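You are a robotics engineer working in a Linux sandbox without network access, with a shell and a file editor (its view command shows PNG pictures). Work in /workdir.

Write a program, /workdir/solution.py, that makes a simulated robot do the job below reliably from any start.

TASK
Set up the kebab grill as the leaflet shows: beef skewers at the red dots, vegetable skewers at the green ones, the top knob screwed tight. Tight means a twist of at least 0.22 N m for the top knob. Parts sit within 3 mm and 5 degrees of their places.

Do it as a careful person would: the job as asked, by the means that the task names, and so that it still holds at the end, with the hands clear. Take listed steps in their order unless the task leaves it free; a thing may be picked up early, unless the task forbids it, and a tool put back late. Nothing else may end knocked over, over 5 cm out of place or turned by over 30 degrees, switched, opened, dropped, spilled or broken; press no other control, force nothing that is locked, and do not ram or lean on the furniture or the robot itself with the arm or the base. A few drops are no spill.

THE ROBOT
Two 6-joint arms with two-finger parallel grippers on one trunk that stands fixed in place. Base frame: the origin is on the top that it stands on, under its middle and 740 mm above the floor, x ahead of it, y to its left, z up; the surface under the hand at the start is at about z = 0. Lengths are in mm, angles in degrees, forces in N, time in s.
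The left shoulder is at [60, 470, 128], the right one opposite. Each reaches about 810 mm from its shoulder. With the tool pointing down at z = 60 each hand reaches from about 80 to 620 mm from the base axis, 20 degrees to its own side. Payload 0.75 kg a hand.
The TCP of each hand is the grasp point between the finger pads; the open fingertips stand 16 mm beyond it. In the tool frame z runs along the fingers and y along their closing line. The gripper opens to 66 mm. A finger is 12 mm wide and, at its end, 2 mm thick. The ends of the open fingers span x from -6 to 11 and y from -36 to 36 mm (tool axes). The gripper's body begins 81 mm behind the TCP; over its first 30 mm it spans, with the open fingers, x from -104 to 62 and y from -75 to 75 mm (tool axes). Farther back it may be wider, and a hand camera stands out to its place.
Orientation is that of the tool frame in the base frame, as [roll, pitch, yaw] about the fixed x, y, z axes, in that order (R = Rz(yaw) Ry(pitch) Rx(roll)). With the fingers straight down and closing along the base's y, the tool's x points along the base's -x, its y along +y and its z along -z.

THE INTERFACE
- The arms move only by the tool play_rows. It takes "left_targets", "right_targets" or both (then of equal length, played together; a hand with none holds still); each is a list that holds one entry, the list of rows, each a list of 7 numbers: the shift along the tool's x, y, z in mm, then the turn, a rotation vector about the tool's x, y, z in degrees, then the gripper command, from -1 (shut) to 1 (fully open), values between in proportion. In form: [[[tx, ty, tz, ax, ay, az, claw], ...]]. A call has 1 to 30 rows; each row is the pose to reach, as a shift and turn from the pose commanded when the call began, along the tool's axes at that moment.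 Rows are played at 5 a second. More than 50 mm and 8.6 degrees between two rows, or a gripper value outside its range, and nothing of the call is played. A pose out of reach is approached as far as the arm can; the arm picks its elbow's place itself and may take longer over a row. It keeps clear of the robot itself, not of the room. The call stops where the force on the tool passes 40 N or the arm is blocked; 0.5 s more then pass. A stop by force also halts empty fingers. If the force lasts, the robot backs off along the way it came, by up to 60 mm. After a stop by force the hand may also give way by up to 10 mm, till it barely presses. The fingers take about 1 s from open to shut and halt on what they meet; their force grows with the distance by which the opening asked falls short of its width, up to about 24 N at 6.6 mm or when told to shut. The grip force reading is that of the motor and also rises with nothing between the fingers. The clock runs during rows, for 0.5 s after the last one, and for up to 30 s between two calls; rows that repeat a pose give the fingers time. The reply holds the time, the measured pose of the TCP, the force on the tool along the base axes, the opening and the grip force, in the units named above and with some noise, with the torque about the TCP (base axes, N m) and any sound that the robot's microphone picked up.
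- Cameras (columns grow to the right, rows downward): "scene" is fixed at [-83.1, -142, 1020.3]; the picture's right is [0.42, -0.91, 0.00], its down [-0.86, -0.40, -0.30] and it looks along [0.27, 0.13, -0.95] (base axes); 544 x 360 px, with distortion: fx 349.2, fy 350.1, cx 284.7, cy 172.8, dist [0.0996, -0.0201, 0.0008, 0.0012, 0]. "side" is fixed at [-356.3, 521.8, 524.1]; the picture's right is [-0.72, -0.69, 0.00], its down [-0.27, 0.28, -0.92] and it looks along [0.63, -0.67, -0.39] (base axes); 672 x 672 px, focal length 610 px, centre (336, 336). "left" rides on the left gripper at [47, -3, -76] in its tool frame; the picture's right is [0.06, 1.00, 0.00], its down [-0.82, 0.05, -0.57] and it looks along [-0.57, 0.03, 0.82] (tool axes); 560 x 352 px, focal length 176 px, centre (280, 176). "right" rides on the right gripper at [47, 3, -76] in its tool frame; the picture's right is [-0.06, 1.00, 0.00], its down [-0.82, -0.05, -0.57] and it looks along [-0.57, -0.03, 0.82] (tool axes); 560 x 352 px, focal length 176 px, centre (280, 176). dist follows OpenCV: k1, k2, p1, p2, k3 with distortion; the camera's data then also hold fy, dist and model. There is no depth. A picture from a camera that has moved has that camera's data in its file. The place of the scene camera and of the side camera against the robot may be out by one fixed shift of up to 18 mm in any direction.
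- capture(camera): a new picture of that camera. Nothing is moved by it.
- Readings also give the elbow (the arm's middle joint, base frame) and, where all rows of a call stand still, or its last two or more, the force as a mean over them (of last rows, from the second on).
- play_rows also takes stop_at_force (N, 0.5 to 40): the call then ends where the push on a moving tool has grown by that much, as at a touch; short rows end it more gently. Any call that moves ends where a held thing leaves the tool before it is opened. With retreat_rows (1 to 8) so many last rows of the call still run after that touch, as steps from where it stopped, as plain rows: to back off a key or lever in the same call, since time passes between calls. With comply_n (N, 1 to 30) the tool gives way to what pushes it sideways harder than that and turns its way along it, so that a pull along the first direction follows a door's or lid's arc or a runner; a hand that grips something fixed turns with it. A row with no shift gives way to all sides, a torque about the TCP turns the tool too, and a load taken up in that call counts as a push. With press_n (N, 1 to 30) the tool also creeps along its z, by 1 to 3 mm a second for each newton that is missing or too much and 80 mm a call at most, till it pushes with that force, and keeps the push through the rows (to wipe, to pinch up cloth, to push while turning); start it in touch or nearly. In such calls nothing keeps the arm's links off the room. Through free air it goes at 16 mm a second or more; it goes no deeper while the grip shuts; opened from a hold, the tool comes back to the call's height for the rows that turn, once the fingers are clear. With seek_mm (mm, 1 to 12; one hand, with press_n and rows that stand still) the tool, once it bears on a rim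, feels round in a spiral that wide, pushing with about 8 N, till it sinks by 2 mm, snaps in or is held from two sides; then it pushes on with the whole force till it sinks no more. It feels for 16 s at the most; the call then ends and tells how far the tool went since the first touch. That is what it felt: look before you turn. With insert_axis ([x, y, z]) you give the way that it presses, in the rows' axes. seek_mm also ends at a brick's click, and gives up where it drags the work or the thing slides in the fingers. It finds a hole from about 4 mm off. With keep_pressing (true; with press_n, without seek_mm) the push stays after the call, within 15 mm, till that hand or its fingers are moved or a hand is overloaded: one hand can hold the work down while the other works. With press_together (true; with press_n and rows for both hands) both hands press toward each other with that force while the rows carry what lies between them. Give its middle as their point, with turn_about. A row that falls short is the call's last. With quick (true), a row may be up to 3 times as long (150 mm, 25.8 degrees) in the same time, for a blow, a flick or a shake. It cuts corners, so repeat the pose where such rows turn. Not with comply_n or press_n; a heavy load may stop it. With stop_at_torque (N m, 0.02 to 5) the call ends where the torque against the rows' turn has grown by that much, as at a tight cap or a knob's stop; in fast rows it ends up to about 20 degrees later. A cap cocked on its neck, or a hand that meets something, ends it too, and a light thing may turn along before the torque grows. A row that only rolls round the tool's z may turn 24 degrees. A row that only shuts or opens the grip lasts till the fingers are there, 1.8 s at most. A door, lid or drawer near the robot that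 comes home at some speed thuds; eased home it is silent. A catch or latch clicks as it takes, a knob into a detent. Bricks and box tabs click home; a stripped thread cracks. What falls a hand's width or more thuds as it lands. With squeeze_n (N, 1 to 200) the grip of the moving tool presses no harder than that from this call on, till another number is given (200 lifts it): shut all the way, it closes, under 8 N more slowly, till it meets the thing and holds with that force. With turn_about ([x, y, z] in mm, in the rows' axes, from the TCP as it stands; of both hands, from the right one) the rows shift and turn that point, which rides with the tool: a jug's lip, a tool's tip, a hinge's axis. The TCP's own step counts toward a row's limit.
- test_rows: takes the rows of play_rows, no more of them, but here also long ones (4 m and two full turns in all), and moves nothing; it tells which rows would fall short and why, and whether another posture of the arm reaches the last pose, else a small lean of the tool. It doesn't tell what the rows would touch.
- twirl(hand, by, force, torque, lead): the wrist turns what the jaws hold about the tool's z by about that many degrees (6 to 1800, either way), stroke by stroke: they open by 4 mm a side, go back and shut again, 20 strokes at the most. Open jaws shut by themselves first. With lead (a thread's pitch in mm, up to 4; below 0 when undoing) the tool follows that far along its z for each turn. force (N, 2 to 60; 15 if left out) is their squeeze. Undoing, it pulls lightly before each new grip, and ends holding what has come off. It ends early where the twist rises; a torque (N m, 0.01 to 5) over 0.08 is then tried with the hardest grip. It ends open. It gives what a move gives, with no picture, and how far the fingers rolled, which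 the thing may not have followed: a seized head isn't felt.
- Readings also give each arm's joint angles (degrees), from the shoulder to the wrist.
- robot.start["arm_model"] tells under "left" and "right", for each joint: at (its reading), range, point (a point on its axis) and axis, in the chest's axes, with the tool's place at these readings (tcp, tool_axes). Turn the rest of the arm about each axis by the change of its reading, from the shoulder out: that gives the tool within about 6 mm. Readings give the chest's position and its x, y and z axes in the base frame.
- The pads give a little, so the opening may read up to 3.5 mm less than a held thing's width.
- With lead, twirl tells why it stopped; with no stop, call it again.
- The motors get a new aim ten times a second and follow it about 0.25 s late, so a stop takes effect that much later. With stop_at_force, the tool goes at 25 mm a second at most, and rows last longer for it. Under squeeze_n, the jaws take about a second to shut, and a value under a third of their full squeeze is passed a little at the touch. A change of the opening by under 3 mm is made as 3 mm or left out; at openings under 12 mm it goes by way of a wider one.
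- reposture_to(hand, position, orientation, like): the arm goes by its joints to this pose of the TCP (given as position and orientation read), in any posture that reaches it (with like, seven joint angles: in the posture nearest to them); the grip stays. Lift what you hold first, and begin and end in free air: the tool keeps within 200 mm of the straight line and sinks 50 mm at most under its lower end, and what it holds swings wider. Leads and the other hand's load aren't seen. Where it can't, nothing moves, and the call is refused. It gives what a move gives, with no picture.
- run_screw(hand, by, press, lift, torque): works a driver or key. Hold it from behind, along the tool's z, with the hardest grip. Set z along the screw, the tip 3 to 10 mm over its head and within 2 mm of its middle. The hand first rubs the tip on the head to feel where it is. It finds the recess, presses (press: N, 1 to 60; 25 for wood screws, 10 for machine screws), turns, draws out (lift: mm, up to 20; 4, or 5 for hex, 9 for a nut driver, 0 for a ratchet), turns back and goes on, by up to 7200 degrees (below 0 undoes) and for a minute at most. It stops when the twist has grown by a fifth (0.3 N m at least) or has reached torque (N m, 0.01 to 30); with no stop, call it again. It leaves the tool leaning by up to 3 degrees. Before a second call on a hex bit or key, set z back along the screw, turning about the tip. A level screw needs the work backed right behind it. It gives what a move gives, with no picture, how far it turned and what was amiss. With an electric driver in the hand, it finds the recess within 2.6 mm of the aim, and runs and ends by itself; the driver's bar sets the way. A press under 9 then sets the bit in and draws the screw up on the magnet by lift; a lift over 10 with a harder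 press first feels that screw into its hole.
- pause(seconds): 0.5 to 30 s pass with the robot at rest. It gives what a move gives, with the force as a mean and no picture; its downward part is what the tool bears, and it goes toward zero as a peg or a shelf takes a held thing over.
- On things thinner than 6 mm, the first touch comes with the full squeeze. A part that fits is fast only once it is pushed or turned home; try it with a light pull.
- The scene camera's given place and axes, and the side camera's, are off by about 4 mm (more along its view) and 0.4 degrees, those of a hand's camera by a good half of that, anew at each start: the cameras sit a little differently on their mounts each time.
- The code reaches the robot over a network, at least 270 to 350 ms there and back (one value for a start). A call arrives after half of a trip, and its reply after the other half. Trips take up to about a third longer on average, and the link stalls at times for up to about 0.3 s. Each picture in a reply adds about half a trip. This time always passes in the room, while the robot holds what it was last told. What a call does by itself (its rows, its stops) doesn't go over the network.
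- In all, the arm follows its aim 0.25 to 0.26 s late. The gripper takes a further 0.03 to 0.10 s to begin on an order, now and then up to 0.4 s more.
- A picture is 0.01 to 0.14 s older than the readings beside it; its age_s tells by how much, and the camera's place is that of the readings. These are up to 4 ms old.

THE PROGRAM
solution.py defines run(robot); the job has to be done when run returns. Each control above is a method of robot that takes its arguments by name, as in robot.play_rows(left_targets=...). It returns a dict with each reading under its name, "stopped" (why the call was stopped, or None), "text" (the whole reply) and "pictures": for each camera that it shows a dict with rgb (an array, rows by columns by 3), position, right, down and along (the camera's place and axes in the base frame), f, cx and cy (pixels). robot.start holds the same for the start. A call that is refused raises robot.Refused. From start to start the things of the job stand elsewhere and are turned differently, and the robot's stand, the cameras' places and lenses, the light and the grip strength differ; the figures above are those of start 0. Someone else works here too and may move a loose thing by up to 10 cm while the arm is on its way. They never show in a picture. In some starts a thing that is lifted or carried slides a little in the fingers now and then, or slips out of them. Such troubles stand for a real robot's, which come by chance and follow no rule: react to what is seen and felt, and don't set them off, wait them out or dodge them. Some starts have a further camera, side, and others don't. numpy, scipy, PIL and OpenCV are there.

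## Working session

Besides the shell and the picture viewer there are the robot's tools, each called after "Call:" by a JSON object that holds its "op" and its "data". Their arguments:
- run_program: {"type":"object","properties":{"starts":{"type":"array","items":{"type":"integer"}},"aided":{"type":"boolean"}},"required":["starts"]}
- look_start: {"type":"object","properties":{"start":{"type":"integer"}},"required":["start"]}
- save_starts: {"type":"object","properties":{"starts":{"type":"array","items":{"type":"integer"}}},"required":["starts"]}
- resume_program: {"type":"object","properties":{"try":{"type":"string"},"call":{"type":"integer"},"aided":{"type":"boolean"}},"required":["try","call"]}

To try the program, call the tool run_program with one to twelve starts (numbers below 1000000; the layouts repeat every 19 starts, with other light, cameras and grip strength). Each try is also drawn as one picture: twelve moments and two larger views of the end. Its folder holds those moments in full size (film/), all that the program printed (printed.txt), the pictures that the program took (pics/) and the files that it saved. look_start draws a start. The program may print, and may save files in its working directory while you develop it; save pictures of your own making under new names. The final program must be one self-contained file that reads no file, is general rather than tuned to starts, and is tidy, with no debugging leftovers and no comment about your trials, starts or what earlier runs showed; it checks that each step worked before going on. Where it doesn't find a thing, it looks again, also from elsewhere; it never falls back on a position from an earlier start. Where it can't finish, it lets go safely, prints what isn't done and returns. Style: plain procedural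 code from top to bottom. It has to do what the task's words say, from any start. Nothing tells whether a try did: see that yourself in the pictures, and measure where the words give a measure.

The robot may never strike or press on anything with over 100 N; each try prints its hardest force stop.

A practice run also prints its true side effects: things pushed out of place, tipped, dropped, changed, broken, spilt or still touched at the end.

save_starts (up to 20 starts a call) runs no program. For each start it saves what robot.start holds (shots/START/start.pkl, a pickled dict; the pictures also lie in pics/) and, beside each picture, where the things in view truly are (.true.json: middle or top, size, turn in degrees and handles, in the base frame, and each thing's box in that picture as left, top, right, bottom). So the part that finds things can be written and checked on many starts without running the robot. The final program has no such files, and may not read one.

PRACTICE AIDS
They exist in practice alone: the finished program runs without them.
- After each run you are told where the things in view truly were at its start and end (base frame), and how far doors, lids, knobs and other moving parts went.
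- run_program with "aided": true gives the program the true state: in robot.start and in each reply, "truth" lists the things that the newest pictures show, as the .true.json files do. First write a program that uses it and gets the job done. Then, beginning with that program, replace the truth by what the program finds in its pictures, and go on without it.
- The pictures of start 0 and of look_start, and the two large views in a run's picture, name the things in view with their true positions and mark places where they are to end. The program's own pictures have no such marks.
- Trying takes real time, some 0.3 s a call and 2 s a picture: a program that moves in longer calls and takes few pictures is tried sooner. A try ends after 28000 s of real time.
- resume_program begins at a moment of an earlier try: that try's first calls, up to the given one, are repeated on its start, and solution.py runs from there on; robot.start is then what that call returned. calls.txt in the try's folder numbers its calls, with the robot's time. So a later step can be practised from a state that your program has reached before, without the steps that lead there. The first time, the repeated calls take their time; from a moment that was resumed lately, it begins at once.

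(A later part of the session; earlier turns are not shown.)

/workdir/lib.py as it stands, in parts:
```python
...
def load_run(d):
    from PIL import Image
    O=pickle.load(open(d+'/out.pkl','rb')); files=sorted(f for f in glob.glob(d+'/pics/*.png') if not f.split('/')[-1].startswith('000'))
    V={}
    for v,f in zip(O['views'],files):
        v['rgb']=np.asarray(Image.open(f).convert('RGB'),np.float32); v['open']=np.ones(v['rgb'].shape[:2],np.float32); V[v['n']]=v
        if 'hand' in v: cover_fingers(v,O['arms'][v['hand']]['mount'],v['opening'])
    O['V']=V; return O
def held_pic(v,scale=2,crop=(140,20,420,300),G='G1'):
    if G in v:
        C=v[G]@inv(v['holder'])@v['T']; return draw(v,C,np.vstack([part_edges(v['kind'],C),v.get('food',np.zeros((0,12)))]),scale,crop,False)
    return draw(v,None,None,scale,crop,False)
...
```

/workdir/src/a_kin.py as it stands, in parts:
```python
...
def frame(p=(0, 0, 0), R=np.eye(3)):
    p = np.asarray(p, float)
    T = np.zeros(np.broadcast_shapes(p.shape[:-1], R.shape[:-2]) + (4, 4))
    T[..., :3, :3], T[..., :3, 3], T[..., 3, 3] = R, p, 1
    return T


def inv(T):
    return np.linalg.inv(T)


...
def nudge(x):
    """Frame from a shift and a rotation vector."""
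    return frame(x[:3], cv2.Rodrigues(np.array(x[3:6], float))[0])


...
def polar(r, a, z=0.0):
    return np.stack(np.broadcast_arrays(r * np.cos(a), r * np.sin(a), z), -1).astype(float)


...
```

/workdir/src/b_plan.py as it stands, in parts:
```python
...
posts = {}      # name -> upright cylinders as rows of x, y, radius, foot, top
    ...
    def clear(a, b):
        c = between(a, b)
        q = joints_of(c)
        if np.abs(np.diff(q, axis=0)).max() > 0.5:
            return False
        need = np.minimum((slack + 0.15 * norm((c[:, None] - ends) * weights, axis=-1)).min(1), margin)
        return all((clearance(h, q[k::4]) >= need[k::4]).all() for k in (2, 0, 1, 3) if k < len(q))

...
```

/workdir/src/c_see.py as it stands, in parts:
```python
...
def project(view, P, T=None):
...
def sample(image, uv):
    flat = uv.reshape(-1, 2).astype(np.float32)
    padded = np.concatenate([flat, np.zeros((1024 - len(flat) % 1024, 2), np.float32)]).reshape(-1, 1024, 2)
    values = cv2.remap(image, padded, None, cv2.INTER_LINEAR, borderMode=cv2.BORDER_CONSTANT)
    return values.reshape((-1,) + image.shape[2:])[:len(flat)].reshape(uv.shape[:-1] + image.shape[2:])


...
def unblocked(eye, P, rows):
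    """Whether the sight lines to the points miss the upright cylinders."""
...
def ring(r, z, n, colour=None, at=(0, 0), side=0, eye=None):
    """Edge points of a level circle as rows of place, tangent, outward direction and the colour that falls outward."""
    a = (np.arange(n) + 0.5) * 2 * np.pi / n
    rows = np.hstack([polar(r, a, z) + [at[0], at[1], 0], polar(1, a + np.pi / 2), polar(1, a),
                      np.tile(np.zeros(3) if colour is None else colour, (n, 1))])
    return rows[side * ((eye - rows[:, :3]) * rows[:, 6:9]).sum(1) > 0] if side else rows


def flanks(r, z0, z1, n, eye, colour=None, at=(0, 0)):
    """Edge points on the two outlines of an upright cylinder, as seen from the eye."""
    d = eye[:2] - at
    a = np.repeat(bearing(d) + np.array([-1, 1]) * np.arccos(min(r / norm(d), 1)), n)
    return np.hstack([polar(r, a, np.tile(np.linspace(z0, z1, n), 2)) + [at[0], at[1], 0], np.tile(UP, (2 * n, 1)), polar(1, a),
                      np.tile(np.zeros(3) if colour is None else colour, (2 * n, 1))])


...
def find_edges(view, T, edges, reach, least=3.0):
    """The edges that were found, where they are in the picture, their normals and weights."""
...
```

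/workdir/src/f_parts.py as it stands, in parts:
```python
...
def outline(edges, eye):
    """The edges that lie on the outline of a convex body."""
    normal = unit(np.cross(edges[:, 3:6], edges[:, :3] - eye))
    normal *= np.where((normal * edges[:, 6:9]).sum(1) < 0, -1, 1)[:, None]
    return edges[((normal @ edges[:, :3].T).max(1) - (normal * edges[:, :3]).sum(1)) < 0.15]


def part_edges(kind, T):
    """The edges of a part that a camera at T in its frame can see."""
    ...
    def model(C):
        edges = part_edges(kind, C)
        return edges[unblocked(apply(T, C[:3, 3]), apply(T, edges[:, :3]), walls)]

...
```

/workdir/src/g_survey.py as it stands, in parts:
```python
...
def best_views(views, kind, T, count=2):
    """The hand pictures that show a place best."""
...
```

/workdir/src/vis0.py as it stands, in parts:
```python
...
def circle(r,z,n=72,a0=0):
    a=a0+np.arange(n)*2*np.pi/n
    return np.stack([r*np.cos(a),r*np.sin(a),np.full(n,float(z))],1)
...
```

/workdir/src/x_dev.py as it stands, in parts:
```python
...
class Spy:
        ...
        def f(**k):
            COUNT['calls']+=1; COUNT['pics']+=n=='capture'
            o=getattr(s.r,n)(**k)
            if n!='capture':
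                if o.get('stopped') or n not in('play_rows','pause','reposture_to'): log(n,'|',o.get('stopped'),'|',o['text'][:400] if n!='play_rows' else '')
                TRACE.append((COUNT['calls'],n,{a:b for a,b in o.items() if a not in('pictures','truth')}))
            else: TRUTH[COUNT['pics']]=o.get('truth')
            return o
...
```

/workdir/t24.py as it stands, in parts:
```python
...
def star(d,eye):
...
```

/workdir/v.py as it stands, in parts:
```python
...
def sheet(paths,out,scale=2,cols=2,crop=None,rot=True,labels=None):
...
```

```bash
cd /workdir && sed -n '/MOUNT collar/,/CHECKPOINT guard/p' runs/008_start0/log.txt | cut -c1-150; echo; sed -n '/MOUNT collar/,/TROUBLE/p' runs/008_start3/log.txt | cut -c1-150; tail -22 runs/008_start9/log.txt | cut -c1-150 | head -14
```

```text
46 152s p15 MOUNT collar 1 None right 6.30 46.00 over [17.  31.9 99.  60.6 52.1 66.3]
49 187s p16 locate collar 1 0.87 [-1.  -0.  -2.4]
55 196s p16 shut [2.  1.  0.6] 52.80 23.60
56 199s p16 bring 7.68 [ 50.1   9.   79.9  33.8  58.5 129.8]
58 204s p17 hold collar 0.90 [ 1.5 -0.3  0.9] [0.  0.2 0. ]
58 204s p17 wide collar 0.65 [ 1.4 -0.3  0.3] [-0.1  2.2 -0. ]
58 204s p17 base 0.97 56 [-0.1  0.6 -0.1  0.3]
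60 208s p17   at [  0.2   0.2 200.9] miss [-0.2 -0.2  0.1] [1.1 0.3 1. ]
61 210s p17   at [ -1.1   0.1 180. ] miss [ 1.1 -0.1 -0. ] [ 0.4 -0.4  1.6]
64 213s p17   at [  0.1  -0.1 180. ] miss [-0.1  0.1 -0. ] [ 1.8  1.2 -1.5]
65 215s p17   at [  0.9  -0.3 171.7] miss [-0.9  0.3 -3.7] [0.4 1.  0.5]
66 219s p17   at [  0.8  -0.6 169.6] miss [-0.8  0.6 -1.6] [2.7 3.3 0.3]
67 221s p17   at [  0.6   0.1 151.6] miss [-0.6 -0.1 -3.8] [0.1 0.5 0.8]
68 224s p17   at [  0.3   0.3 131.5] miss [-0.3 -0.3 -4. ] [ 0.1 -0.7  0.7]
69 226s p17   at [  1.2   0.7 112.6] miss [-1.2 -0.7 -5.3] [-0.3 -0.1  1.8]
71 231s p18 hold collar 0.90 [ 0.3 -0.   0.1] [-0.1  0.6  0. ]
71 231s p18 wide collar 0.90 [ 0.2 -0.  -0. ] [-0.1  0.9 -0. ]
71 231s p18 base 0.95 55 [ 0.2  0.5 -0.   0.3]
74 236s p18   at [ -0.2  -0.1 201.1] miss [ 0.2  0.1 -0.1] [-0.3  0.7  1.1]
75 238s p18   at [ -0.6  -0.3 181.3] miss [ 0.6  0.3 -1.3] [ 0.2 -0.7  0.4]
76 240s p18   at [ -0.3   0.3 179.7] miss [ 0.3 -0.3  0.3] [0.5 0.4 0.5]
77 242s p18   at [  0.5  -0.  168.2] miss [-0.5  0.  -0.2] [0.5 0.  0.9]
78 244s p18   at [  0.6   0.1 149.1] miss [-0.6 -0.1 -1.4] [0.7 1.  0.6]
79 246s p18   at [ -0.1   0.8 128.4] miss [ 0.1 -0.8 -0.9] [0.9 0.1 1.5]
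80 248s p18   at [ -0.2   0.8 109.3] miss [ 0.2 -0.8 -2. ] [ 0.2 -0.6  0.9]
81 251s p18   at [ 0.2  0.6 89.3] miss [-0.2 -0.6 -2.3] [0.5 0.2 1. ]
82 253s p18   at [-0.4  0.1 68.9] miss [ 0.4 -0.1 -2.1] [0.6 1.  1. ]
83 255s p18   at [-0.7  0.7 47. ] miss [ 0.8 -0.7 -0.5] [0.3 0.5 0.4]
84 258s p18   at [-0.7  0.7 27.6] miss [ 0.7 -0.7 -1.3] [0.9 1.8 0.1]
85 260s p18   at [-0.2  1.1  7.8] miss [ 0.2 -1.1 -1.8] [ 0.6 -0.3  0.1]
86 262s p18   at [-0.1  2.   0.5] miss [ 0.1 -2.  -5.5] [ 0.6 -0.6  4.2]
87 263s p18   at [-0.1  1.3  0.5] miss [ 0.1 -1.3 -0.5] [ 0.6  0.6 -2.5]
90 267s p19 PLACED collar 1 0.70 [-0.   0.7  0.2]
90 267s p19 base 0.76 94 [-0.8  1.3 -0.6  0.2]
90 267s p19 CHECKPOINT collar 1
90 267s p19 MOUNT guard 1 None right 22.28 50.00 under [52.9 41.6 54.5 -4.  34.1  5.1]
94 277s p20 locate guard 1 0.64 [1.2 0.6 0.3]
99 285s p20 shut [-0.4  0.9  1.2] 44.80 24.10
100 288s p20 bring 20.90 [61.2  9.3 53.2 -0.3 67.6  0.4]
102 292s p21 hold guard 0.83 [ 1.5  0.1 -0.4] [-0.   1.2 -0. ]
102 292s p21 wide guard 0.74 [ 5.2  0.  -2.5] [0.  4.1 0. ]
102 292s p21 base 0.00 0 [0. 0. 0. 0.]
104 298s p21   at [  0.5  -0.1 192.9] miss [-0.5  0.   1.2] [3.1 3.7 2.1]
105 300s p21   at [ -0.   -0.4 173.2] miss [-0.1  0.4  1. ] [2.5 4.4 0.8]
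106 303s p21   at [  0.1   0.3 152.7] miss [ 0.  -0.4  1.6] [2.3 4.4 1.6]
107 305s p21   at [ -0.5   0.1 133.6] miss [ 0.5 -0.1  0.8] [2.3 3.9 0.9]
108 307s p21   at [  0.1   0.3 113.4] miss [-0.  -0.4  1.1] [2.3 3.2 1. ]
109 310s p21   at [-0.  -0.2 91.7] miss [0.  0.2 2.9] [1.7 4.  1.2]
110 312s p21   at [ 0.4  1.3 72. ] miss [-0.2 -1.3  2.7] [2.5 3.2 0.7]
111 314s p21   at [-0.4  0.6 54. ] miss [ 0.5 -0.5  0.8] [0.6 0.1 1.1]
112 317s p21   at [-0.6  1.7 34.7] miss [ 0.9 -1.5  0.2] [ 1.1 -0.5  1.4]
113 319s p21   at [-1.2  2.4 14.9] miss [ 1.7 -2.2  0.1] [-0.4  1.6  0.4]
114 320s p21   at [-0.1  0.5 13.5] miss [ 0.2 -0.5  1.5] [-0.7 -1.   0.1]
115 322s p21   at [2.7 3.6 9.6] miss [-2.  -4.  -6.6] [0.1 0.6 4.6]
116 326s p21   at [3.3 2.9 9.8] miss [-2.7 -3.5 -6.8] [-0.1  0.9  1.4]
117 329s p21   at [ 2.7 -1.1  6.9] miss [-2.8  0.5 -3.9] [1.8 2.5 0.8]
118 332s p21   at [ 2.7 -3.1  1.5] miss [-3.2  2.5  1.5] [ 2.5  1.9 -0.8]
119 334s p21   at [4.7 1.4 1.5] miss [-4.4 -2.3 -6.5] [0.7 0.7 5.5]
120 336s p21   at [ 2.7 -1.8  1.4] miss [-3.   1.2 -0.5] [ 0.6  0.3 -3. ]
123 339s p22 PLACED guard 1 0.69 [ 1.4 -2.4  1.3]
123 339s p22 base 0.80 16 [1.  0.4 0.2 0.3]
123 339s p22 CHECKPOINT guard 1

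48 171s p15 MOUNT collar 1 None right 7.08 46.00 over [15.8 31.6 98.9 59.9 53.1 66.1]
51 203s p16 locate collar 1 0.86 [3.  0.5 3.6]
54 208s p16 shut [ 0.3  0.3 -0.7] 51.50 21.00
55 211s p16 bring 6.62 [ 50.6  13.5  72.6  35.4  62.7 126.4]
57 216s p17 hold collar 0.88 [-1.9  0.7  0.1] [0.  0.8 0. ]
57 216s p17 wide collar 0.86 [-2.   0.7 -0.4] [0.1 2.  0. ]
57 216s p17 base 0.83 48 [ 0.4  1.1 -0.1 -0.2]
59 220s p17   at [ -0.7  -0.2 202.7] miss [ 0.7  0.2 -1.7] [3.1 2.4 0.9]
60 222s p17   at [  0.6   0.3 183.2] miss [-0.5 -0.3 -3.2] [2.  1.3 1.3]
62 225s p17   at [ -0.6   0.3 179.5] miss [ 0.6 -0.2  0.5] [-0.4 -0.7 -2.7]
63 227s p17   at [  0.7  -0.  170.9] miss [-0.7 -0.1 -2.9] [1.8 0.2 1.3]
64 229s p17   at [  1.5  -0.1 150.3] miss [-1.5 -0.1 -2.5] [2.6 1.5 1.3]
65 231s p17   at [  1.5  -0.2 128.9] miss [-1.5  0.1 -1.4] [-0.1  0.   0.4]
66 233s p17   at [  1.6   0.1 109.2] miss [-1.6 -0.2 -1.9] [2.1 1.1 1.1]
67 236s p17   at [ 1.9 -0.1 88.5] miss [-1.9 -0.1 -1.5] [2.2 2.1 0.7]
68 238s p17   at [ 2.2 -0.1 69.6] miss [-2.2 -0.2 -2.8] [1.3 1.  1. ]
69 240s p17   at [ 1.9  0.1 49.4] miss [-1.9 -0.4 -2.9] [2.2 2.3 2.8]
70 242s p17   at [ 2.2  0.  28.6] miss [-2.2 -0.3 -2.3] [1.4 0.9 1.6]
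71 245s p17   at [2.4 0.2 9.2] miss [-2.4 -0.4 -3.2] [2.1 1.8 0.7]
72 247s p17   at [2.4 0.4 0.9] miss [-2.4 -0.7 -5.9] [1.4 0.5 4.2]
73 248s p17   at [2.4 0.4 1. ] miss [-2.3 -0.6 -0.6] [ 2.7  1.7 -3.7]
76 252s p18 PLACED collar 1 0.64 [1.5 0.5 1. ]
76 252s p18 base 0.79 94 [ 1.9  1.6 -0.1 -0. ]
76 252s p18 CHECKPOINT collar 1
76 252s p18 MOUNT guard 1 None right 22.28 50.00 under [ 37.7  30.1  73.9  46.6  45.1 -67.1]
80 262s p19 locate guard 1 0.66 [6.5 9.8 0.9]
83 269s p19 shut [ 0.1  1.  -1.8] 43.90 20.60
84 271s p19 bring 22.61 [ 56.5  15.7  42.8  15.4  73.4 -17.3]
86 276s p20 hold guard 0.48 [0.4 0.1 0.1] [-0.3 -0.1 -0. ]
86 276s p20 wide guard 0.78 [ 4.4 -0.1  2. ] [ 0.7 -0.5 -0. ]
86 276s p20 base 0.00 0 [0. 0. 0. 0.]
90 284s p20   at [ -0.8   0.4 192.9] miss [ 0.7 -0.5  1.2] [4.1 5.2 3.4]
91 286s p20   at [ -1.3   0.4 172.7] miss [ 1.3 -0.5  1.5] [2.3 4.6 2.4]
92 288s p20   at [ -0.7   2.8 165.3] miss [  0.5  -2.9 -11. ] [2.4 2.8 5.5]
94 292s p21 hold guard 0.72 [-0.3  0.1  0.3] [-0.1  0.6  0. ]
94 292s p21 wide guard 0.63 [ 5.  -0.1  1. ] [0.4 7.  0. ]
94 292s p21 base 0.00 0 [0. 0. 0. 0.]
98 300s p21   at [  3.7  -0.6 193.4] miss [-3.7  0.9  0.7] [3.7 5.9 2.3]
99 302s p21   at [  4.2  -0.6 174. ] miss [-4.1  0.9  0.2] [3.3 3.7 2.6]
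100 304s p21   at [  4.6   0.3 165.6] miss [ -4.7   0.  -11.3] [2.1 3.1 4.8]
102 308s p22 hold guard 0.71 [ 0.2 -0.  -0. ] [-0.1 -0.  -0. ]
102 308s p22 wide guard 0.71 [3.6 0.2 0.8] [-0.2  3.1 -0. ]
102 308s p22 base 0.00 0 [0. 0. 0. 0.]
106 316s p22   at [ -0.9   0.6 194.9] miss [ 0.8 -0.7 -0.8] [3.5 4.6 3.2]
107 318s p22   at [ -0.7   0.3 175.1] miss [ 0.6 -0.3 -0.9] [3.5 4.8 1.7]
108 320s p22   at [ -0.2   1.  165.4] miss [  0.1  -1.1 -11.1] [2.5 3.4 4.8]
109 325s p22 TROUBLE the guard doesn't go on
136 405s p25 bring 23.73 [-43.8  38.5  60.8 -33.2  88.7 -75.7]
136 405s p25 bring 21.17 [-43.6  34.   68.7 -34.5  80.6 -81.8]
136 405s p25 bring -3.20 [-43.7  29.9  75.7 -35.5  72.6 -88.3]
136 405s p25 TROUBLE there is no way to the place of the cup
Traceback (most recent call last):
  File "solution.py", line 1424, in run
    try: dev_main(Spy(robot))
         ~~~~~~~~^^^^^^^^^^^^
  File "solution.py", line 1433, in dev_main
    assemble()
    ~~~~~~~~^^
  File "solution.py", line 1384, in assemble
    done = mount(place, part, *how)
  File "solution.py", line 1328, in mount
```

```bash
cd /workdir && cat > t32.py <<'E'
from lib import *
ims=[]
for s,n in ((0,66),(12,66),(5,65),(11,69)):
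    O=load_run('runs/008_start%d'%s); v=O['V'][n]
    ims.append(held_pic(v,2,(100,0,460,300)))
sheet(ims,'view/a.png',1,2)
E
python t32.py; cat v.py
```

```text
import sys
from PIL import Image, ImageDraw
def sheet(paths,out,scale=2,cols=2,crop=None,rot=True,labels=None):
    ims=[]
    for k,p in enumerate(paths):
        im=Image.open(p).convert('RGB') if isinstance(p,str) else Image.fromarray(p)
        c=crop[k] if isinstance(crop,list) else crop
        if c: im=im.crop(c)
        if rot and (not isinstance(p,str) or 'left' in p or 'right' in p): im=im.rotate(180)
        im=im.resize((int(im.width*scale),int(im.height*scale)),Image.BICUBIC)
        ImageDraw.Draw(im).text((3,3),labels[k] if labels else (p.split('/')[-1] if isinstance(p,str) else str(k)),fill=(255,255,0),font_size=14)
        ims.append(im)
    w=max(i.width for i in ims);h=max(i.height for i in ims)
    W=Image.new('RGB',(w*min(cols,len(ims)),h*((len(ims)+cols-1)//cols)))
    for i,im in enumerate(ims): W.paste(im,((i%cols)*w,(i//cols)*h))
    W.save(out)
```

View /workdir/view/a.png

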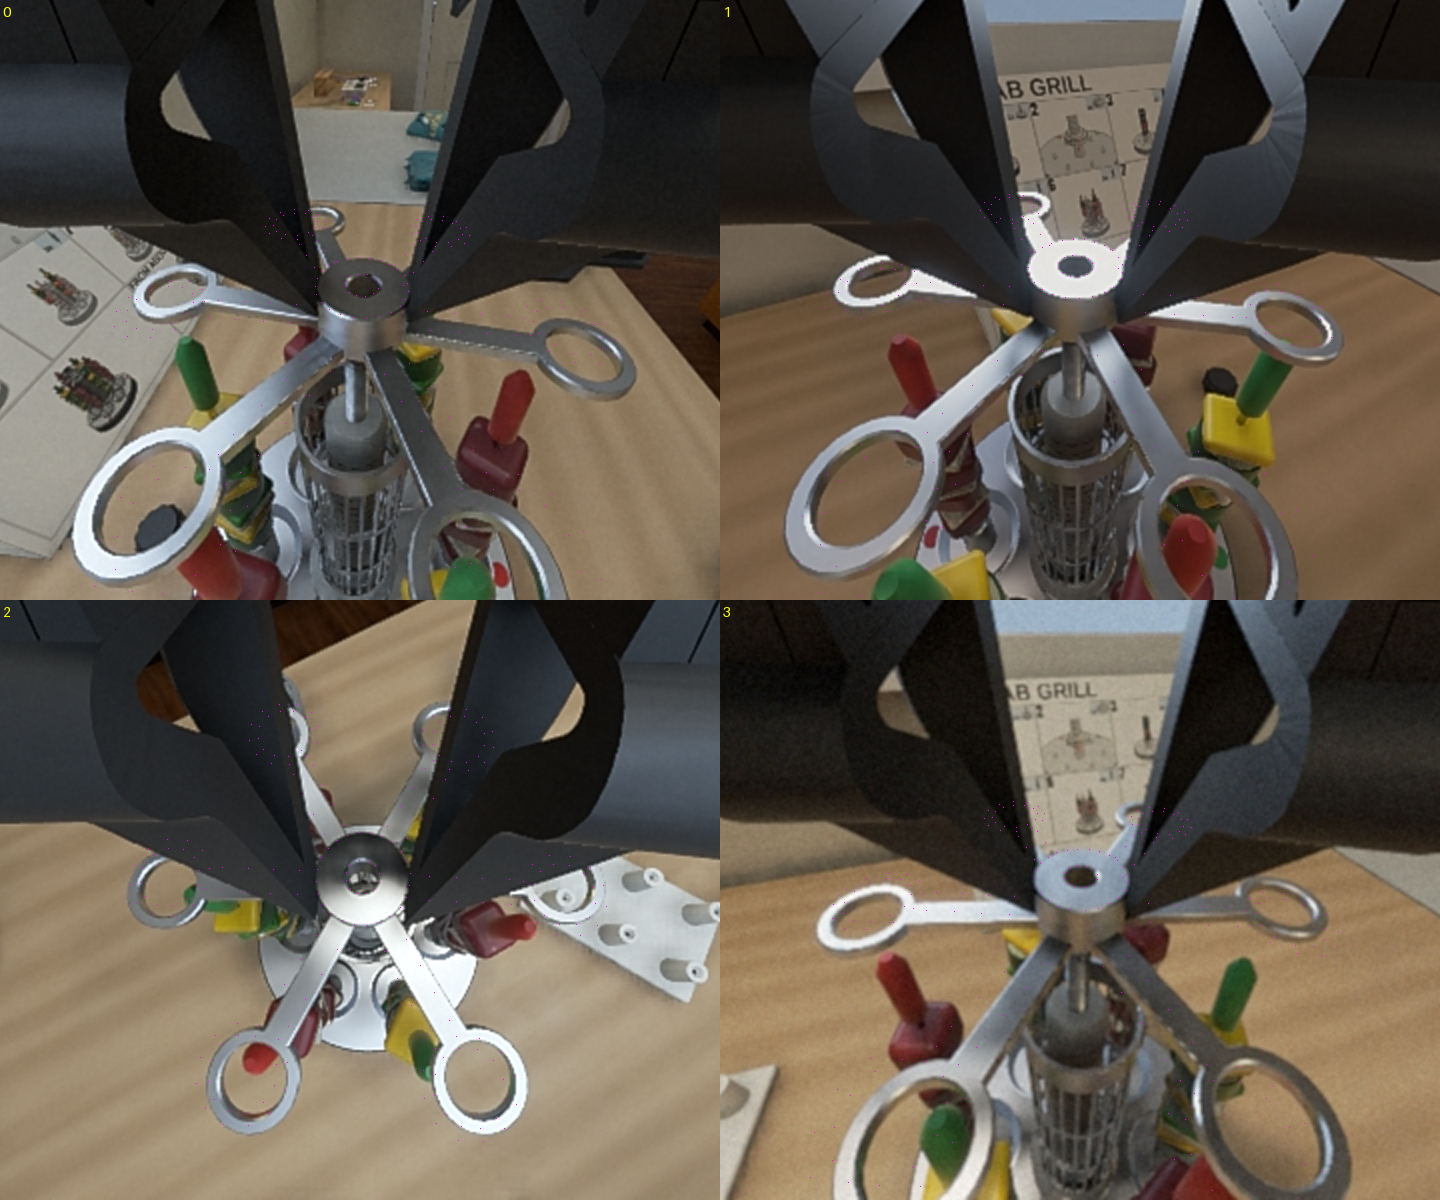

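```bash
cd /workdir && cat > t32.py <<'E'
from lib import *
import lib
def draw(v,T,e,scale=3,crop=None,dim=True):
    im=cv2.resize(np.clip(v['rgb'],0,255).astype(np.uint8),None,fx=scale,fy=scale,interpolation=cv2.INTER_CUBIC)
    if e is not None and len(e):
        for p in (project(v,e[:,:3],T)+.5)*scale-.5: cv2.circle(im,(int(round(p[0])),int(round(p[1]))),1,(255,0,255),-1)
    return np.ascontiguousarray(im[crop[1]*scale:crop[3]*scale,crop[0]*scale:crop[2]*scale])
lib.draw=draw
O=load_run('runs/008_start3'); 
g=[p for p in O['parts'] if p['kind']=='guard'][0]
print(g['T'][:3,3], O['grill']['T'][:3,3])
v=O['V'][19]; C=inv(g['T'])@v['T']
ims=[draw(v,C,part_edges('guard',C),2,(170,0,390,300)),held_pic(O['V'][20],2,(170,0,390,300)),held_pic(O['V'][22],2,(170,0,390,300))]
O=load_run('runs/008_start0')
ims+=[held_pic(O['V'][42],2,(170,0,390,300)),held_pic(O['V'][43],2,(170,0,390,300)),held_pic(O['V'][44],2,(170,0,390,300))]
sheet(ims,'view/a.png',1,3)
E
python t32.py; grep survey runs/008_start3/log.txt
```

```text
[483.46  -4.76   1.77] [315.35  10.27   3.37]
48 171s p15 survey be402,278 be354,204 be280,252 ve341,265 ve293,192 ve414,217 st576,146 co479,-199 cu384,-163 cu110,-78 cu275,-322 cu119,-222 cu247,-184 kn475,-86 gu476,-14
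48 171s p15 CHECKPOINT survey
```

View /workdir/view/a.png

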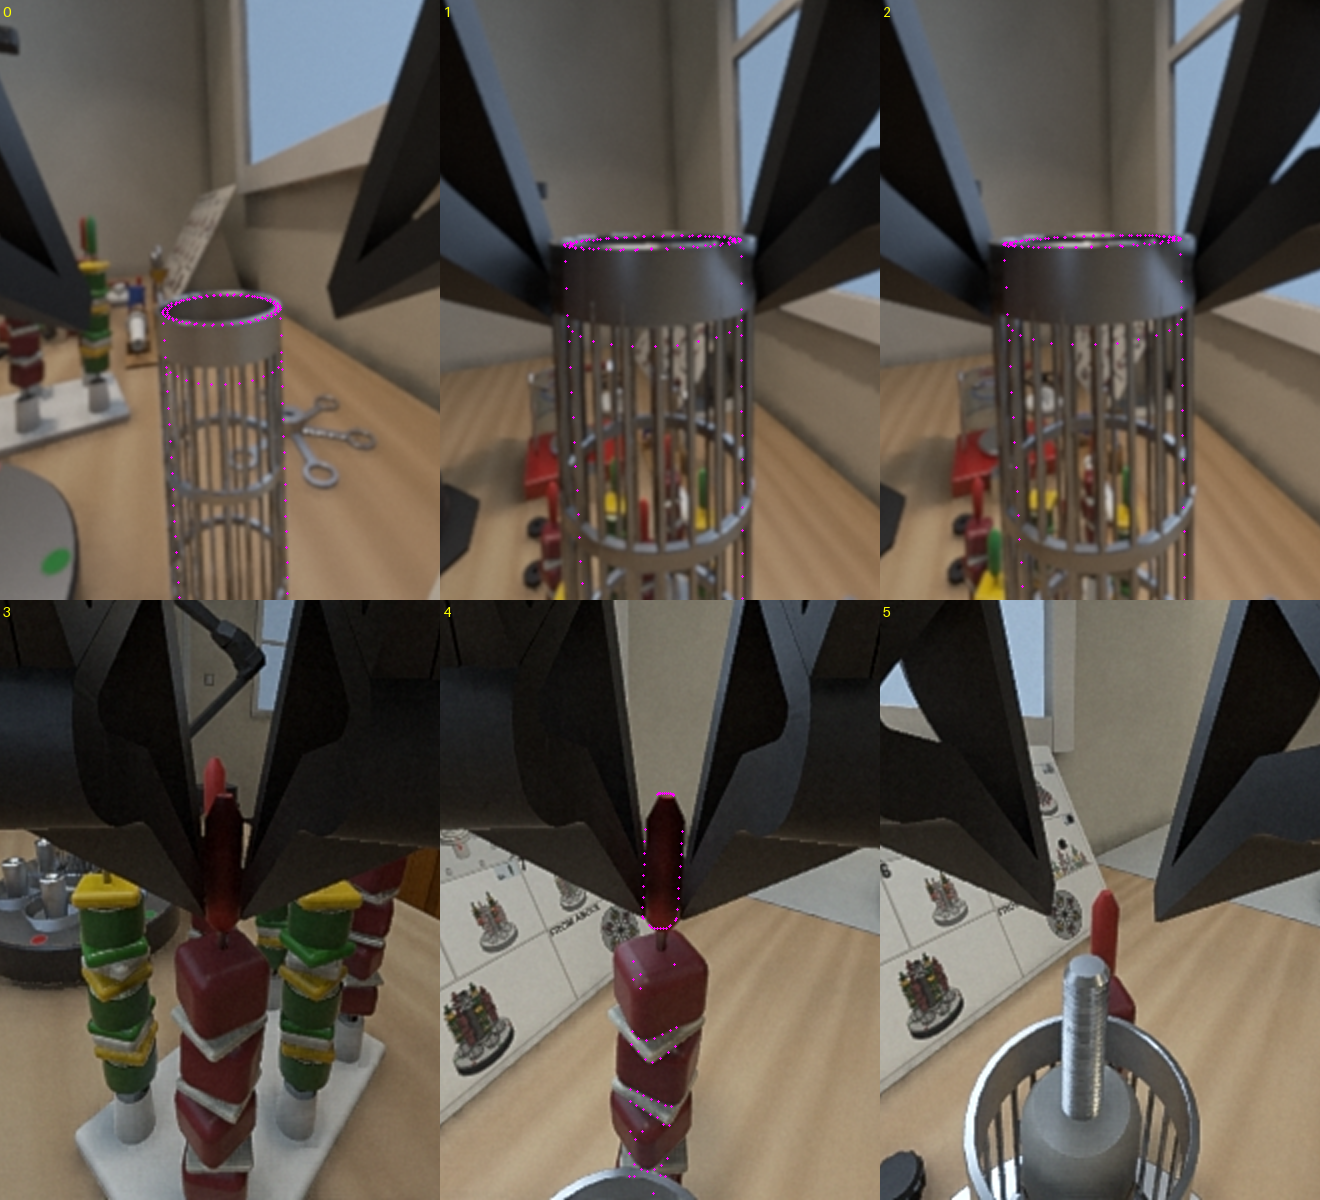

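```bash
cd /workdir && cat t30.py | head -60; for s in 0 12 5 9 11; do grep -E "guard" runs/008_start$s/log.txt | cut -c1-130; done
```

```text
exec(open('lib.py').read()); exec(open('fake.py').read())
print({t['name']:t['size'] for t in truth(0)})
K={'heater collar':'collar','heater guard':'guard','drip cup':'cup','top star':'star','knob':'knob','beef skewer':'beef skewer','vegetable skewer':'vegetable skewer'}
INST={}
for s in (0,12,13):
    O=load_out('runs/006_start%d'%s)
    for name,k in K.items():
        if k=='star': continue
        vs=[v for v in O['views'] if v.get('name')==name]
        T,_=locate(vs,k,frame([*vs[0]['p'][:2],O['grill']['T'][2,3]+1+(12 if 'skew' in k else 0)]),8); INST.setdefault(k,[]).append((T,vs,.002))
def held(run,ns):
    V=load_run(run)['V']
    for n in ns: v=V[n]; INST[v['kind']].append((v['holder']@inv(v['G0']),[v],.03))
held('runs/007_start0',(17,31,37,23)); held('runs/007_start12',(17,23,29,37)); held('runs/007_start5',(17,))
V=load_run('runs/007_start5')['V']; G=load_run('runs/007_start5')['grill']['T']
for n,z in ((22,247),(26,245.8),(30,244.5),(34,243.3)): INST['knob'].append((G@frame([0,0,z]),[V[n]],.002))
def dims(kind,model,D0,sd={},r=55,zc=10,show=None):
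    inst=INST[kind]; keys=list(D0); n=len(keys); x0=np.r_[[D0[k] for k in keys],np.zeros(6*len(inst))]; x=x0.copy()
    sig=np.r_[[sd.get(k,2) for k in keys],np.concatenate([[2,2,2,i[2],i[2],1e-4] for i in inst])]
    def EP(x,i,v):
        T=inv(inst[i][0]@frame([0,0,zc])@nudge(x[n+6*i:n+6*i+6])@frame([0,0,-zc]))@v['T']; return T,model(dict(zip(keys,x[:n])),T[:3,3])
    for reach in (6,5,4,3,2,2,1.5,1.5):
        A=np.diag(sig**-2.); b=(x-x0)/sig**2; rs=[]
        for i,(_,vs,_) in enumerate(inst):
            for v in vs:
                T,(e,ok)=EP(x,i,v); ok=ok&(sample(v['open'],project(v,e[:,:3],T))>.99); f,uv,nn,w=find_edges(v,T,e[ok],reach)
                idx=np.flatnonzero(ok)[[int(np.flatnonzero((e[ok][:,:9]==p).all(1))[0]) for p in f[:,:9]]]
                def m(x): T,(e,_)=EP(x,i,v); return ((project(v,e[idx,:3],T)-uv)*nn).sum(1)
                r0=m(x); J=np.zeros((len(r0),len(x)))
                for j in [*range(n),*range(n+6*i,n+6*i+6)]: J[:,j]=(m(x+np.eye(len(x))[j]*1e-4)-r0)/1e-4
                w=w/(1+(r0/(.3*reach))**2)**2/.4**2
                A+=(J.T*w)@J; b+=J.T@(w*r0); rs.append((np.abs(r0)<.7).sum()/ok.sum())
        x=x-np.linalg.solve(A,b)
    print(kind,{k:round(float(a),1) for k,a in zip(keys,x)},np.array(rs)); print((x[n:].reshape(-1,6)*[1,1,1,57,57,0])[:,:5].round(1).tolist())
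    ims=[]
    for i,(_,vs,_) in enumerate(inst):
        for v in vs:
            T,(e,ok)=EP(x,i,v); c=project(v,[0,0,zc],T); ims.append(cv2.resize(draw(v,T,e[ok],4,(c[0]-r,c[1]-r,c[0]+r,c[1]+r),False),(440,440),interpolation=cv2.INTER_AREA))
    return [ims[i] for i in show]
def pack(eye,rings,sides,blocks,colour=None,hull=False):
    E=[];ok=[]
    for r,z,n,side in rings:
        e=ring(r,z,n,colour); E.append(e); ok.append(side*((eye-e[:,:3])*e[:,6:9]).sum(1)>0 if side else np.ones(n,bool))
    for r,z0,z1,n in sides: E.append(flanks(r,z0,z1,n,eye,colour)); ok.append(np.ones(2*n,bool))
    E=np.vstack(E); ok=np.concatenate(ok)&unblocked(eye,E[:,:3],blocks)
    if hull: o=outline(E,eye); ok&=(E[:,None,:3]==o[None,:,:3]).all(-1).any(1)
    return E,ok
if __name__=='__main__':
  ims=[]
  ims+=dims('collar',lambda d,eye:pack(eye,[(d['rf'],d['zf'],40,0),(d['rb'],20,30,0),(d['ri'],20,24,0),(28,d['z0'],40,1),(d['rb2'],d['zf'],30,1)],[(28,2,8,3),(d['rb2'],13,16,3)],[[0,0,d['rb']-.5,0,19.5],[0,0,27,1,d['zf']-.5]]),dict(rf=27.5,zf=11,rb=18,ri=12.4,z0=0,rb2=20),r=62,show=(1,3,6))
  ims+=dims('cup',lambda d,eye:pack(eye,[(d['ro'],d['zr'],44,0),(d['ri'],d['zr'],44,0),(d['rs'],42,20,0),(d['rc'],42,12,0),(d['rb'],d['zb'],40,0)],[(d['rs2'],15,38,6)],[[0,0,8.5,0,41]]),dict(ro=26,ri=24.5,zr=13,rs=9.3,rc=4.7,rb=20.3,zb=2.9,rs2=9.9),zc=25,show=(1,2,6,8))
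  ims+=dims('knob',lambda d,eye:pack(eye,[(d['rt'],22,30,0),(d['ro'],d['zo'],36,0),(d['ro'],d['z0'],36,0)],[(d['ro'],9,14,3)],[[0,0,1,0,1]],-LIGHT,True),dict(rt=13.5,ro=16,zo=16,z0=6),r=45,show=(1,3,6,7,9))
  for k,c in zip(SKEWERS,(RED,-RED)):
    ims+=dims(k,lambda d,eye:pack(eye,[(d['rt'],190,16,0),(d['rh'],d['z1'],24,0),(d['rh'],d['z0'],24,0),(d['r2'],d['z0']-2,24,0)],[(d['rh'],162,178,6)],[[0,0,1,0,1]],c,True),dict(rt=2,rh=4.8,z1=182,z0=158,r2=3),r=40,zc=172,show=(1,6))
  sheet(ims,'view/a.png',1,4)
90 267s p19 MOUNT guard 1 None right 22.28 50.00 under [52.9 41.6 54.5 -4.  34.1  5.1]
94 277s p20 locate guard 1 0.64 [1.2 0.6 0.3]
102 292s p21 hold guard 0.83 [ 1.5  0.1 -0.4] [-0.   1.2 -0. ]
102 292s p21 wide guard 0.74 [ 5.2  0.  -2.5] [0.  4.1 0. ]
123 339s p22 PLACED guard 1 0.69 [ 1.4 -2.4  1.3]
123 339s p22 CHECKPOINT guard 1
77 237s p18 MOUNT guard 1 None left 22.28 50.00 under [-39.7  26.   81.3  51.4  48.4 -76.9]
82 255s p19 locate guard 1 0.78 [-1.4 -0.1  0.7]
90 271s p20 hold guard 0.75 [-1.2 -0.1 -0.2] [ 0.2  0.1 -0. ]
90 271s p20 wide guard 0.66 [ 2.5 -0.  -0.8] [0.1 2.9 0. ]
114 326s p21 hold guard 0.83 [-1.   0.1  0.8] [-0.  1. -0.]
114 326s p21 wide guard 0.85 [-1.1  0.1  0.9] [0. 1. 0.]
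134 366s p22 PLACED guard 1 0.75 [-2.6  0.3  1.6]
134 366s p22 CHECKPOINT guard 1
80 256s p18 MOUNT guard 1 None right 22.28 50.00 under [ 33.3  33.7  68.2  51.2  64.6 -84.2]
84 267s p19 locate guard 1 0.75 [ 0.  -0.3  0.3]
91 281s p20 hold guard 0.78 [-0.7  0.2  0.6] [-0.   0.2 -0. ]
91 281s p20 wide guard 0.80 [0.1 0.2 1. ] [-0.1  1.1 -0. ]
110 320s p21 PLACED guard 1 0.72 [-0.5 -1.   0.8]
110 320s p21 CHECKPOINT guard 1
73 253s p18 MOUNT guard 1 None right 22.28 50.00 under [ 55.9  23.9  84.6 -51.3  44.8  75.1]
77 266s p19 locate guard 1 0.72 [ 0.4 -0.6  0.4]
83 279s p20 hold guard 0.82 [1.3 0.1 0.1] [-0.2  0.3 -0. ]
83 279s p20 wide guard 0.82 [1.5 0.  0.1] [-0.2  0.3  0. ]
103 319s p21 PLACED guard 1 0.66 [ 0.4 -2.   0.6]
103 319s p21 CHECKPOINT guard 1
77 267s p18 MOUNT guard 1 None right 22.28 50.00 under [ 40.4  35.4  64.9  42.8  45.9 -60.7]
81 278s p19 locate guard 1 0.68 [ 0.7 -0.3 -0.8]
89 293s p20 hold guard 0.90 [ 0.5  0.3 -0.1] [-0.   1.1 -0. ]
89 293s p20 wide guard 0.90 [ 0.6  0.3 -0.1] [-0.   1.1 -0. ]
111 336s p21 PLACED guard 1 0.73 [-0.8 -1.3  1.6]
111 336s p21 CHECKPOINT guard 1
```

```bash
cd /workdir && mkdir -p bak && cp -r src bak/src_008 && cat > dimfit.py <<'E'
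exec(open('lib.py').read())
def state(O,tag_i):
    return pickle.loads(O['states'][sorted(O['states'])[tag_i]])
def dims(inst,model,D0,sd={},r=55,zc=10,show=(),reaches=(6,5,4,3,2,2,1.5,1.5),yaw=1e-4,pos=2):
    keys=list(D0); n=len(keys); x0=np.r_[[D0[k] for k in keys],np.zeros(6*len(inst))]; x=x0.copy()
    sig=np.r_[[sd.get(k,2) for k in keys],np.concatenate([[pos,pos,pos,i[2],i[2],yaw] for i in inst])]
    def EP(x,i,v):
        T=inv(inst[i][0]@frame([0,0,zc])@nudge(x[n+6*i:n+6*i+6])@frame([0,0,-zc]))@v['T']; return T,model(dict(zip(keys,x[:n])),T[:3,3])
    for reach in reaches:
        A=np.diag(sig**-2.); b=(x-x0)/sig**2; rs=[]
        for i,(_,vs,_) in enumerate(inst):
            for v in vs:
                T,(e,ok)=EP(x,i,v); ok=ok&(sample(v['open'],project(v,e[:,:3],T))>.99); f,uv,nn,w=find_edges(v,T,e[ok],reach)
                idx=np.flatnonzero(ok)[[int(np.flatnonzero((e[ok][:,:9]==p).all(1))[0]) for p in f[:,:9]]]
                def m(x): T,(e,_)=EP(x,i,v); return ((project(v,e[idx,:3],T)-uv)*nn).sum(1)
                r0=m(x); J=np.zeros((len(r0),len(x)))
                for j in [*range(n),*range(n+6*i,n+6*i+6)]: J[:,j]=(m(x+np.eye(len(x))[j]*1e-4)-r0)/1e-4
                w=w/(1+(r0/(.3*reach))**2)**2/.4**2
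                A+=(J.T*w)@J; b+=J.T@(w*r0); rs.append((np.abs(r0)<.7).sum()/ok.sum())
        x=x-np.linalg.solve(A,b)
    print({k:round(float(a),1) for k,a in zip(keys,x)},np.array(rs)); print((x[n:].reshape(-1,6)*[1,1,1,57,57,57]).round(1).tolist())
    ims=[]
    for i,(_,vs,_) in enumerate(inst):
        for v in vs:
            T,(e,ok)=EP(x,i,v); c=project(v,[0,0,zc],T); ims.append(cv2.resize(draw(v,T,e[ok],4,(c[0]-r,c[1]-r,c[0]+r,c[1]+r),False),(560,560),interpolation=cv2.INTER_AREA))
    return [ims[i] for i in show]
def pack(eye,rings,sides,blocks,colour=None,hull=False):
    E=[];ok=[]
    for r,z,n,side in rings:
        e=ring(r,z,n,colour); E.append(e); ok.append(side*((eye-e[:,:3])*e[:,6:9]).sum(1)>0 if side else np.ones(n,bool))
    for r,z0,z1,n in sides: E.append(flanks(r,z0,z1,n,eye,colour)); ok.append(np.ones(2*n,bool))
    E=np.vstack(E); ok=np.concatenate(ok)&unblocked(eye,E[:,:3],blocks)
    if hull: o=outline(E,eye); ok&=(E[:,None,:3]==o[None,:,:3]).all(-1).any(1)
    return E,ok
E
cat > t33.py <<'E'
exec(open('dimfit.py').read())
ims=[]
for s,n in ((0,20),(12,19),(5,19),(11,19)):
    O=load_run('runs/008_start%d'%s); v=O['V'][n]
    g=[p for p in state(O,1)['parts'] if p['kind']=='guard'][0]; C=inv(g['T'])@v['T']
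    e=np.vstack([ring(22.6,z,40,side=1,eye=C[:3,3]) for z in (164,150,110,55,14,0)])
    c=project(v,[0,0,110],C); ims.append(draw(v,C,e,3,(c[0]-55,c[1]-130,c[0]+55,c[1]+150),False))
sheet(ims,'view/a.png',1,4)
E
python t33.py
```

```text
(no output)
```

View /workdir/view/a.png

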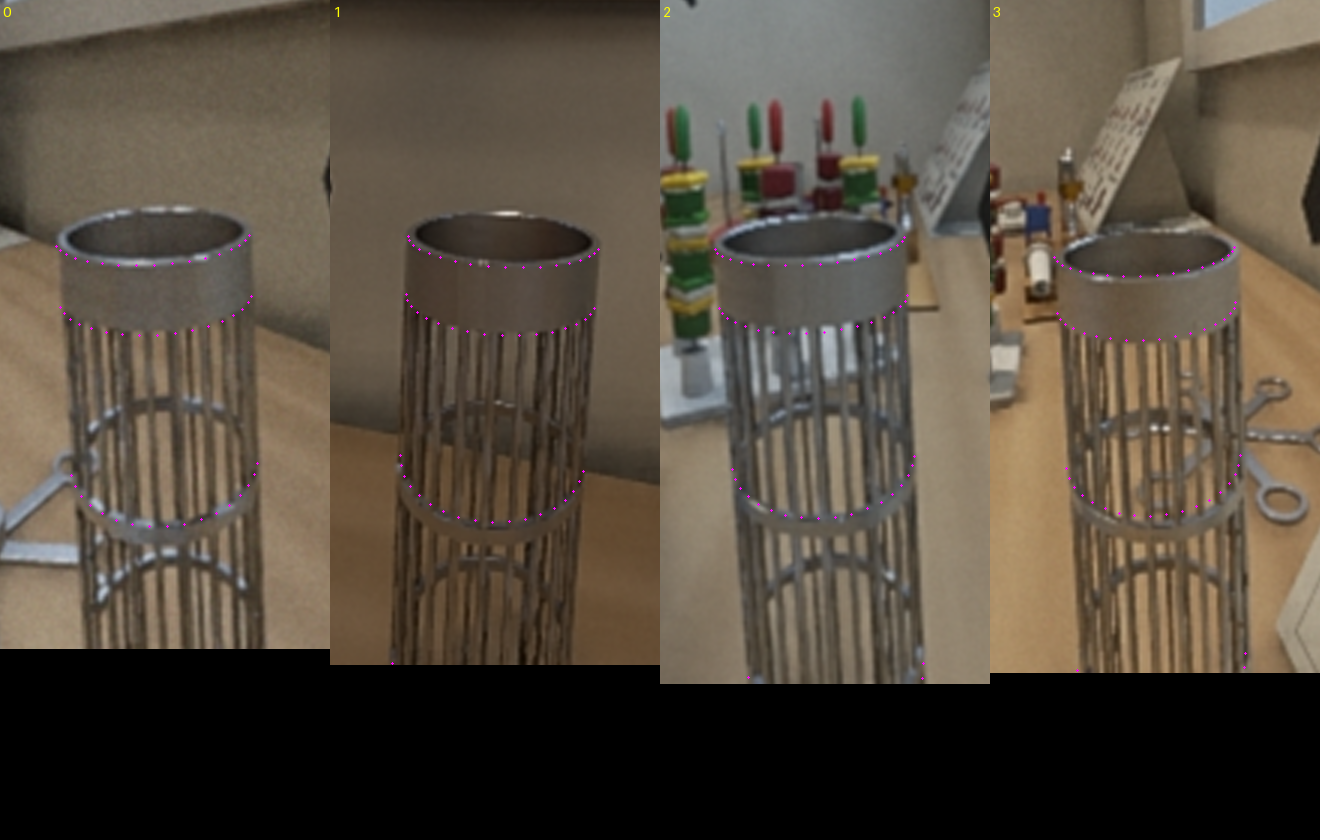

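```bash
cd /workdir && cat > t33.py <<'E'
exec(open('dimfit.py').read())
inst=[]; star=[]
for s,n,ns in ((0,20,65),(12,19,65),(5,19,64),(11,19,68),(9,19,None)):
    O=load_run('runs/008_start%d'%s); S=state(O,1)
    g=[p for p in S['parts'] if p['kind']=='guard'][0]
    posts.clear(); posts.update(state(O,0)['posts'])
    sv=best_views([O['V'][k] for k in range(2,16)],'guard',g['T'],2)
    inst.append((g['T'],[O['V'][n]],.002)); inst.append((g['T'],sv,.002))
    v=O['V'][n+1]; inst.append((v['holder']@inv(v['G1']),[v],.02))
    if ns:
        p=[p for p in O['parts'] if p['kind']=='star'][0]; star.append((p['T'],[O['V'][ns]],.002))
        v=O['V'][ns+1]; star.append((v['holder']@inv(v['G1']),[v],.02))
ims=dims(inst,lambda d,eye:pack(eye,[(d['ro'],164,44,0),(d['ri'],164,44,0),(d['ro'],d['zb'],40,1),(d['rh'],d['h1'],40,1),(d['rh2'],d['h0'],40,-1),(d['rh'],d['l1'],40,1),(d['rh2'],d['l0'],40,-1),(d['ro'],0,30,1)],[(d['ro'],152,162,4),(d['rw'],20,145,16)],[[0,0,.1,0,.1]]),
  dict(ro=22.6,ri=21,zb=150.5,rh=22.8,h1=104,rh2=22,h0=108,l1=55,l0=59,rw=22.4),r=90,zc=125,show=(0,1,3,4,6,8),reaches=(4,3,2,2,1.5,1.5),sd=dict(ro=.3))
sheet(ims,'view/a.png',0.8,3)
def smodel(d,eye):
    E=[ring(d['rh'],16,30),ring(d['rb'],16,14),flanks(d['rh'],7,14,3,eye)]; ok=[np.ones(50,bool)]
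    for a in np.arange(6)*np.pi/3:
        at=polar(d['R'],a)[:2]
        for r,z,side in ((d['ro'],d['zt'],0),(d['ri'],d['zt'],0),(d['ro'],d['zb'],1),(d['ri'],d['zb'],-1)):
            e=ring(r,z,14,at=at); E.append(e); ok.append(side*((eye-e[:,:3])*e[:,6:9]).sum(1)>0 if side else np.ones(14,bool))
        e=np.array([np.r_[polar(r,a,d['zs'])+polar(d['w'],a+s),polar(1,a),polar(1,a+s),0,0,0] for r in (20,28,36,44) for s in (-np.pi/2,np.pi/2)]); E.append(e); ok.append(np.ones(8,bool))
    E=np.vstack(E); return E,np.concatenate(ok)&unblocked(eye,E[:,:3],[[0,0,12,0,15]])
ims=dims(star,smodel,dict(rh=12.7,rb=4.6,R=60.2,ro=12.2,ri=9.2,zt=3.4,zb=0,zs=3.6,w=3.7),r=130,zc=5,show=(1,3,4,5),yaw=.02,reaches=(4,3,3,2,2,1.5,1.5),sd=dict(R=.3))
sheet(ims,'view/b.png',1.2,2)
E
python t33.py
```

```text
{'ro': 22.3, 'ri': 20.8, 'zb': 150.5, 'rh': 22.6, 'h1': 104.0, 'rh2': 22.2, 'h0': 108.2, 'l1': 57.6, 'l0': 59.8, 'rw': 22.5} [0.66 0.75 0.73 0.63 0.67 0.77 0.69 0.72 0.64 0.72 0.78 0.69 0.67 0.67 0.65 0.69 0.67 0.61 0.66 0.83]
[[0.8, 0.1, -0.4, -0.1, 0.0, 0.0], [0.1, -0.0, -0.3, 0.1, 0.0, 0.0], [-0.4, -0.3, 0.0, -0.1, -0.1, -0.0], [-1.7, -0.2, 0.9, -0.0, 0.1, 0.0], [0.0, -0.0, 0.0, -0.1, 0.1, 0.0], [-0.2, -0.1, 0.1, 0.0, -0.2, -0.0], [0.1, -0.9, 0.4, -0.1, 0.0, -0.0], [-0.2, 0.2, -0.5, 0.0, -0.0, 0.0], [-0.1, -0.0, 0.0, -0.1, 0.0, 0.0], [0.6, -0.2, -0.7, 0.0, 0.0, -0.0], [-0.2, 0.2, 0.5, -0.1, -0.1, 0.0], [-0.2, -0.0, -0.0, -0.1, -0.2, 0.0], [-0.5, -0.7, 0.6, -0.0, -0.0, -0.0], [-0.0, -0.0, -0.1, 0.0, -0.0, -0.0], [-0.2, -0.0, -0.0, 0.1, 0.1, 0.0]]
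{'rh': 12.6, 'rb': 4.6, 'R': 60.1, 'ro': 12.2, 'ri': 9.2, 'zt': 3.6, 'zb': 2.8, 'zs': 3.6, 'w': 3.9} [0.86 0.31 0.88 0.4  0.9  0.48 0.85 0.38]
[[0.2, -0.1, -0.3, 0.0, 0.2, -0.0], [-0.1, -0.3, -0.9, 0.6, 0.0, -0.4], [0.1, -0.1, -0.1, -0.0, -0.0, 0.0], [0.1, 0.1, 0.1, 0.0, -0.6, -0.3], [-0.0, 0.0, -0.4, -0.2, -0.0, -0.0], [-0.0, 0.1, 0.4, 0.2, 0.5, 0.3], [0.2, 0.2, -0.3, -0.1, 0.0, 0.1], [0.0, -0.0, -0.1, -0.2, -0.7, 0.1]]
```

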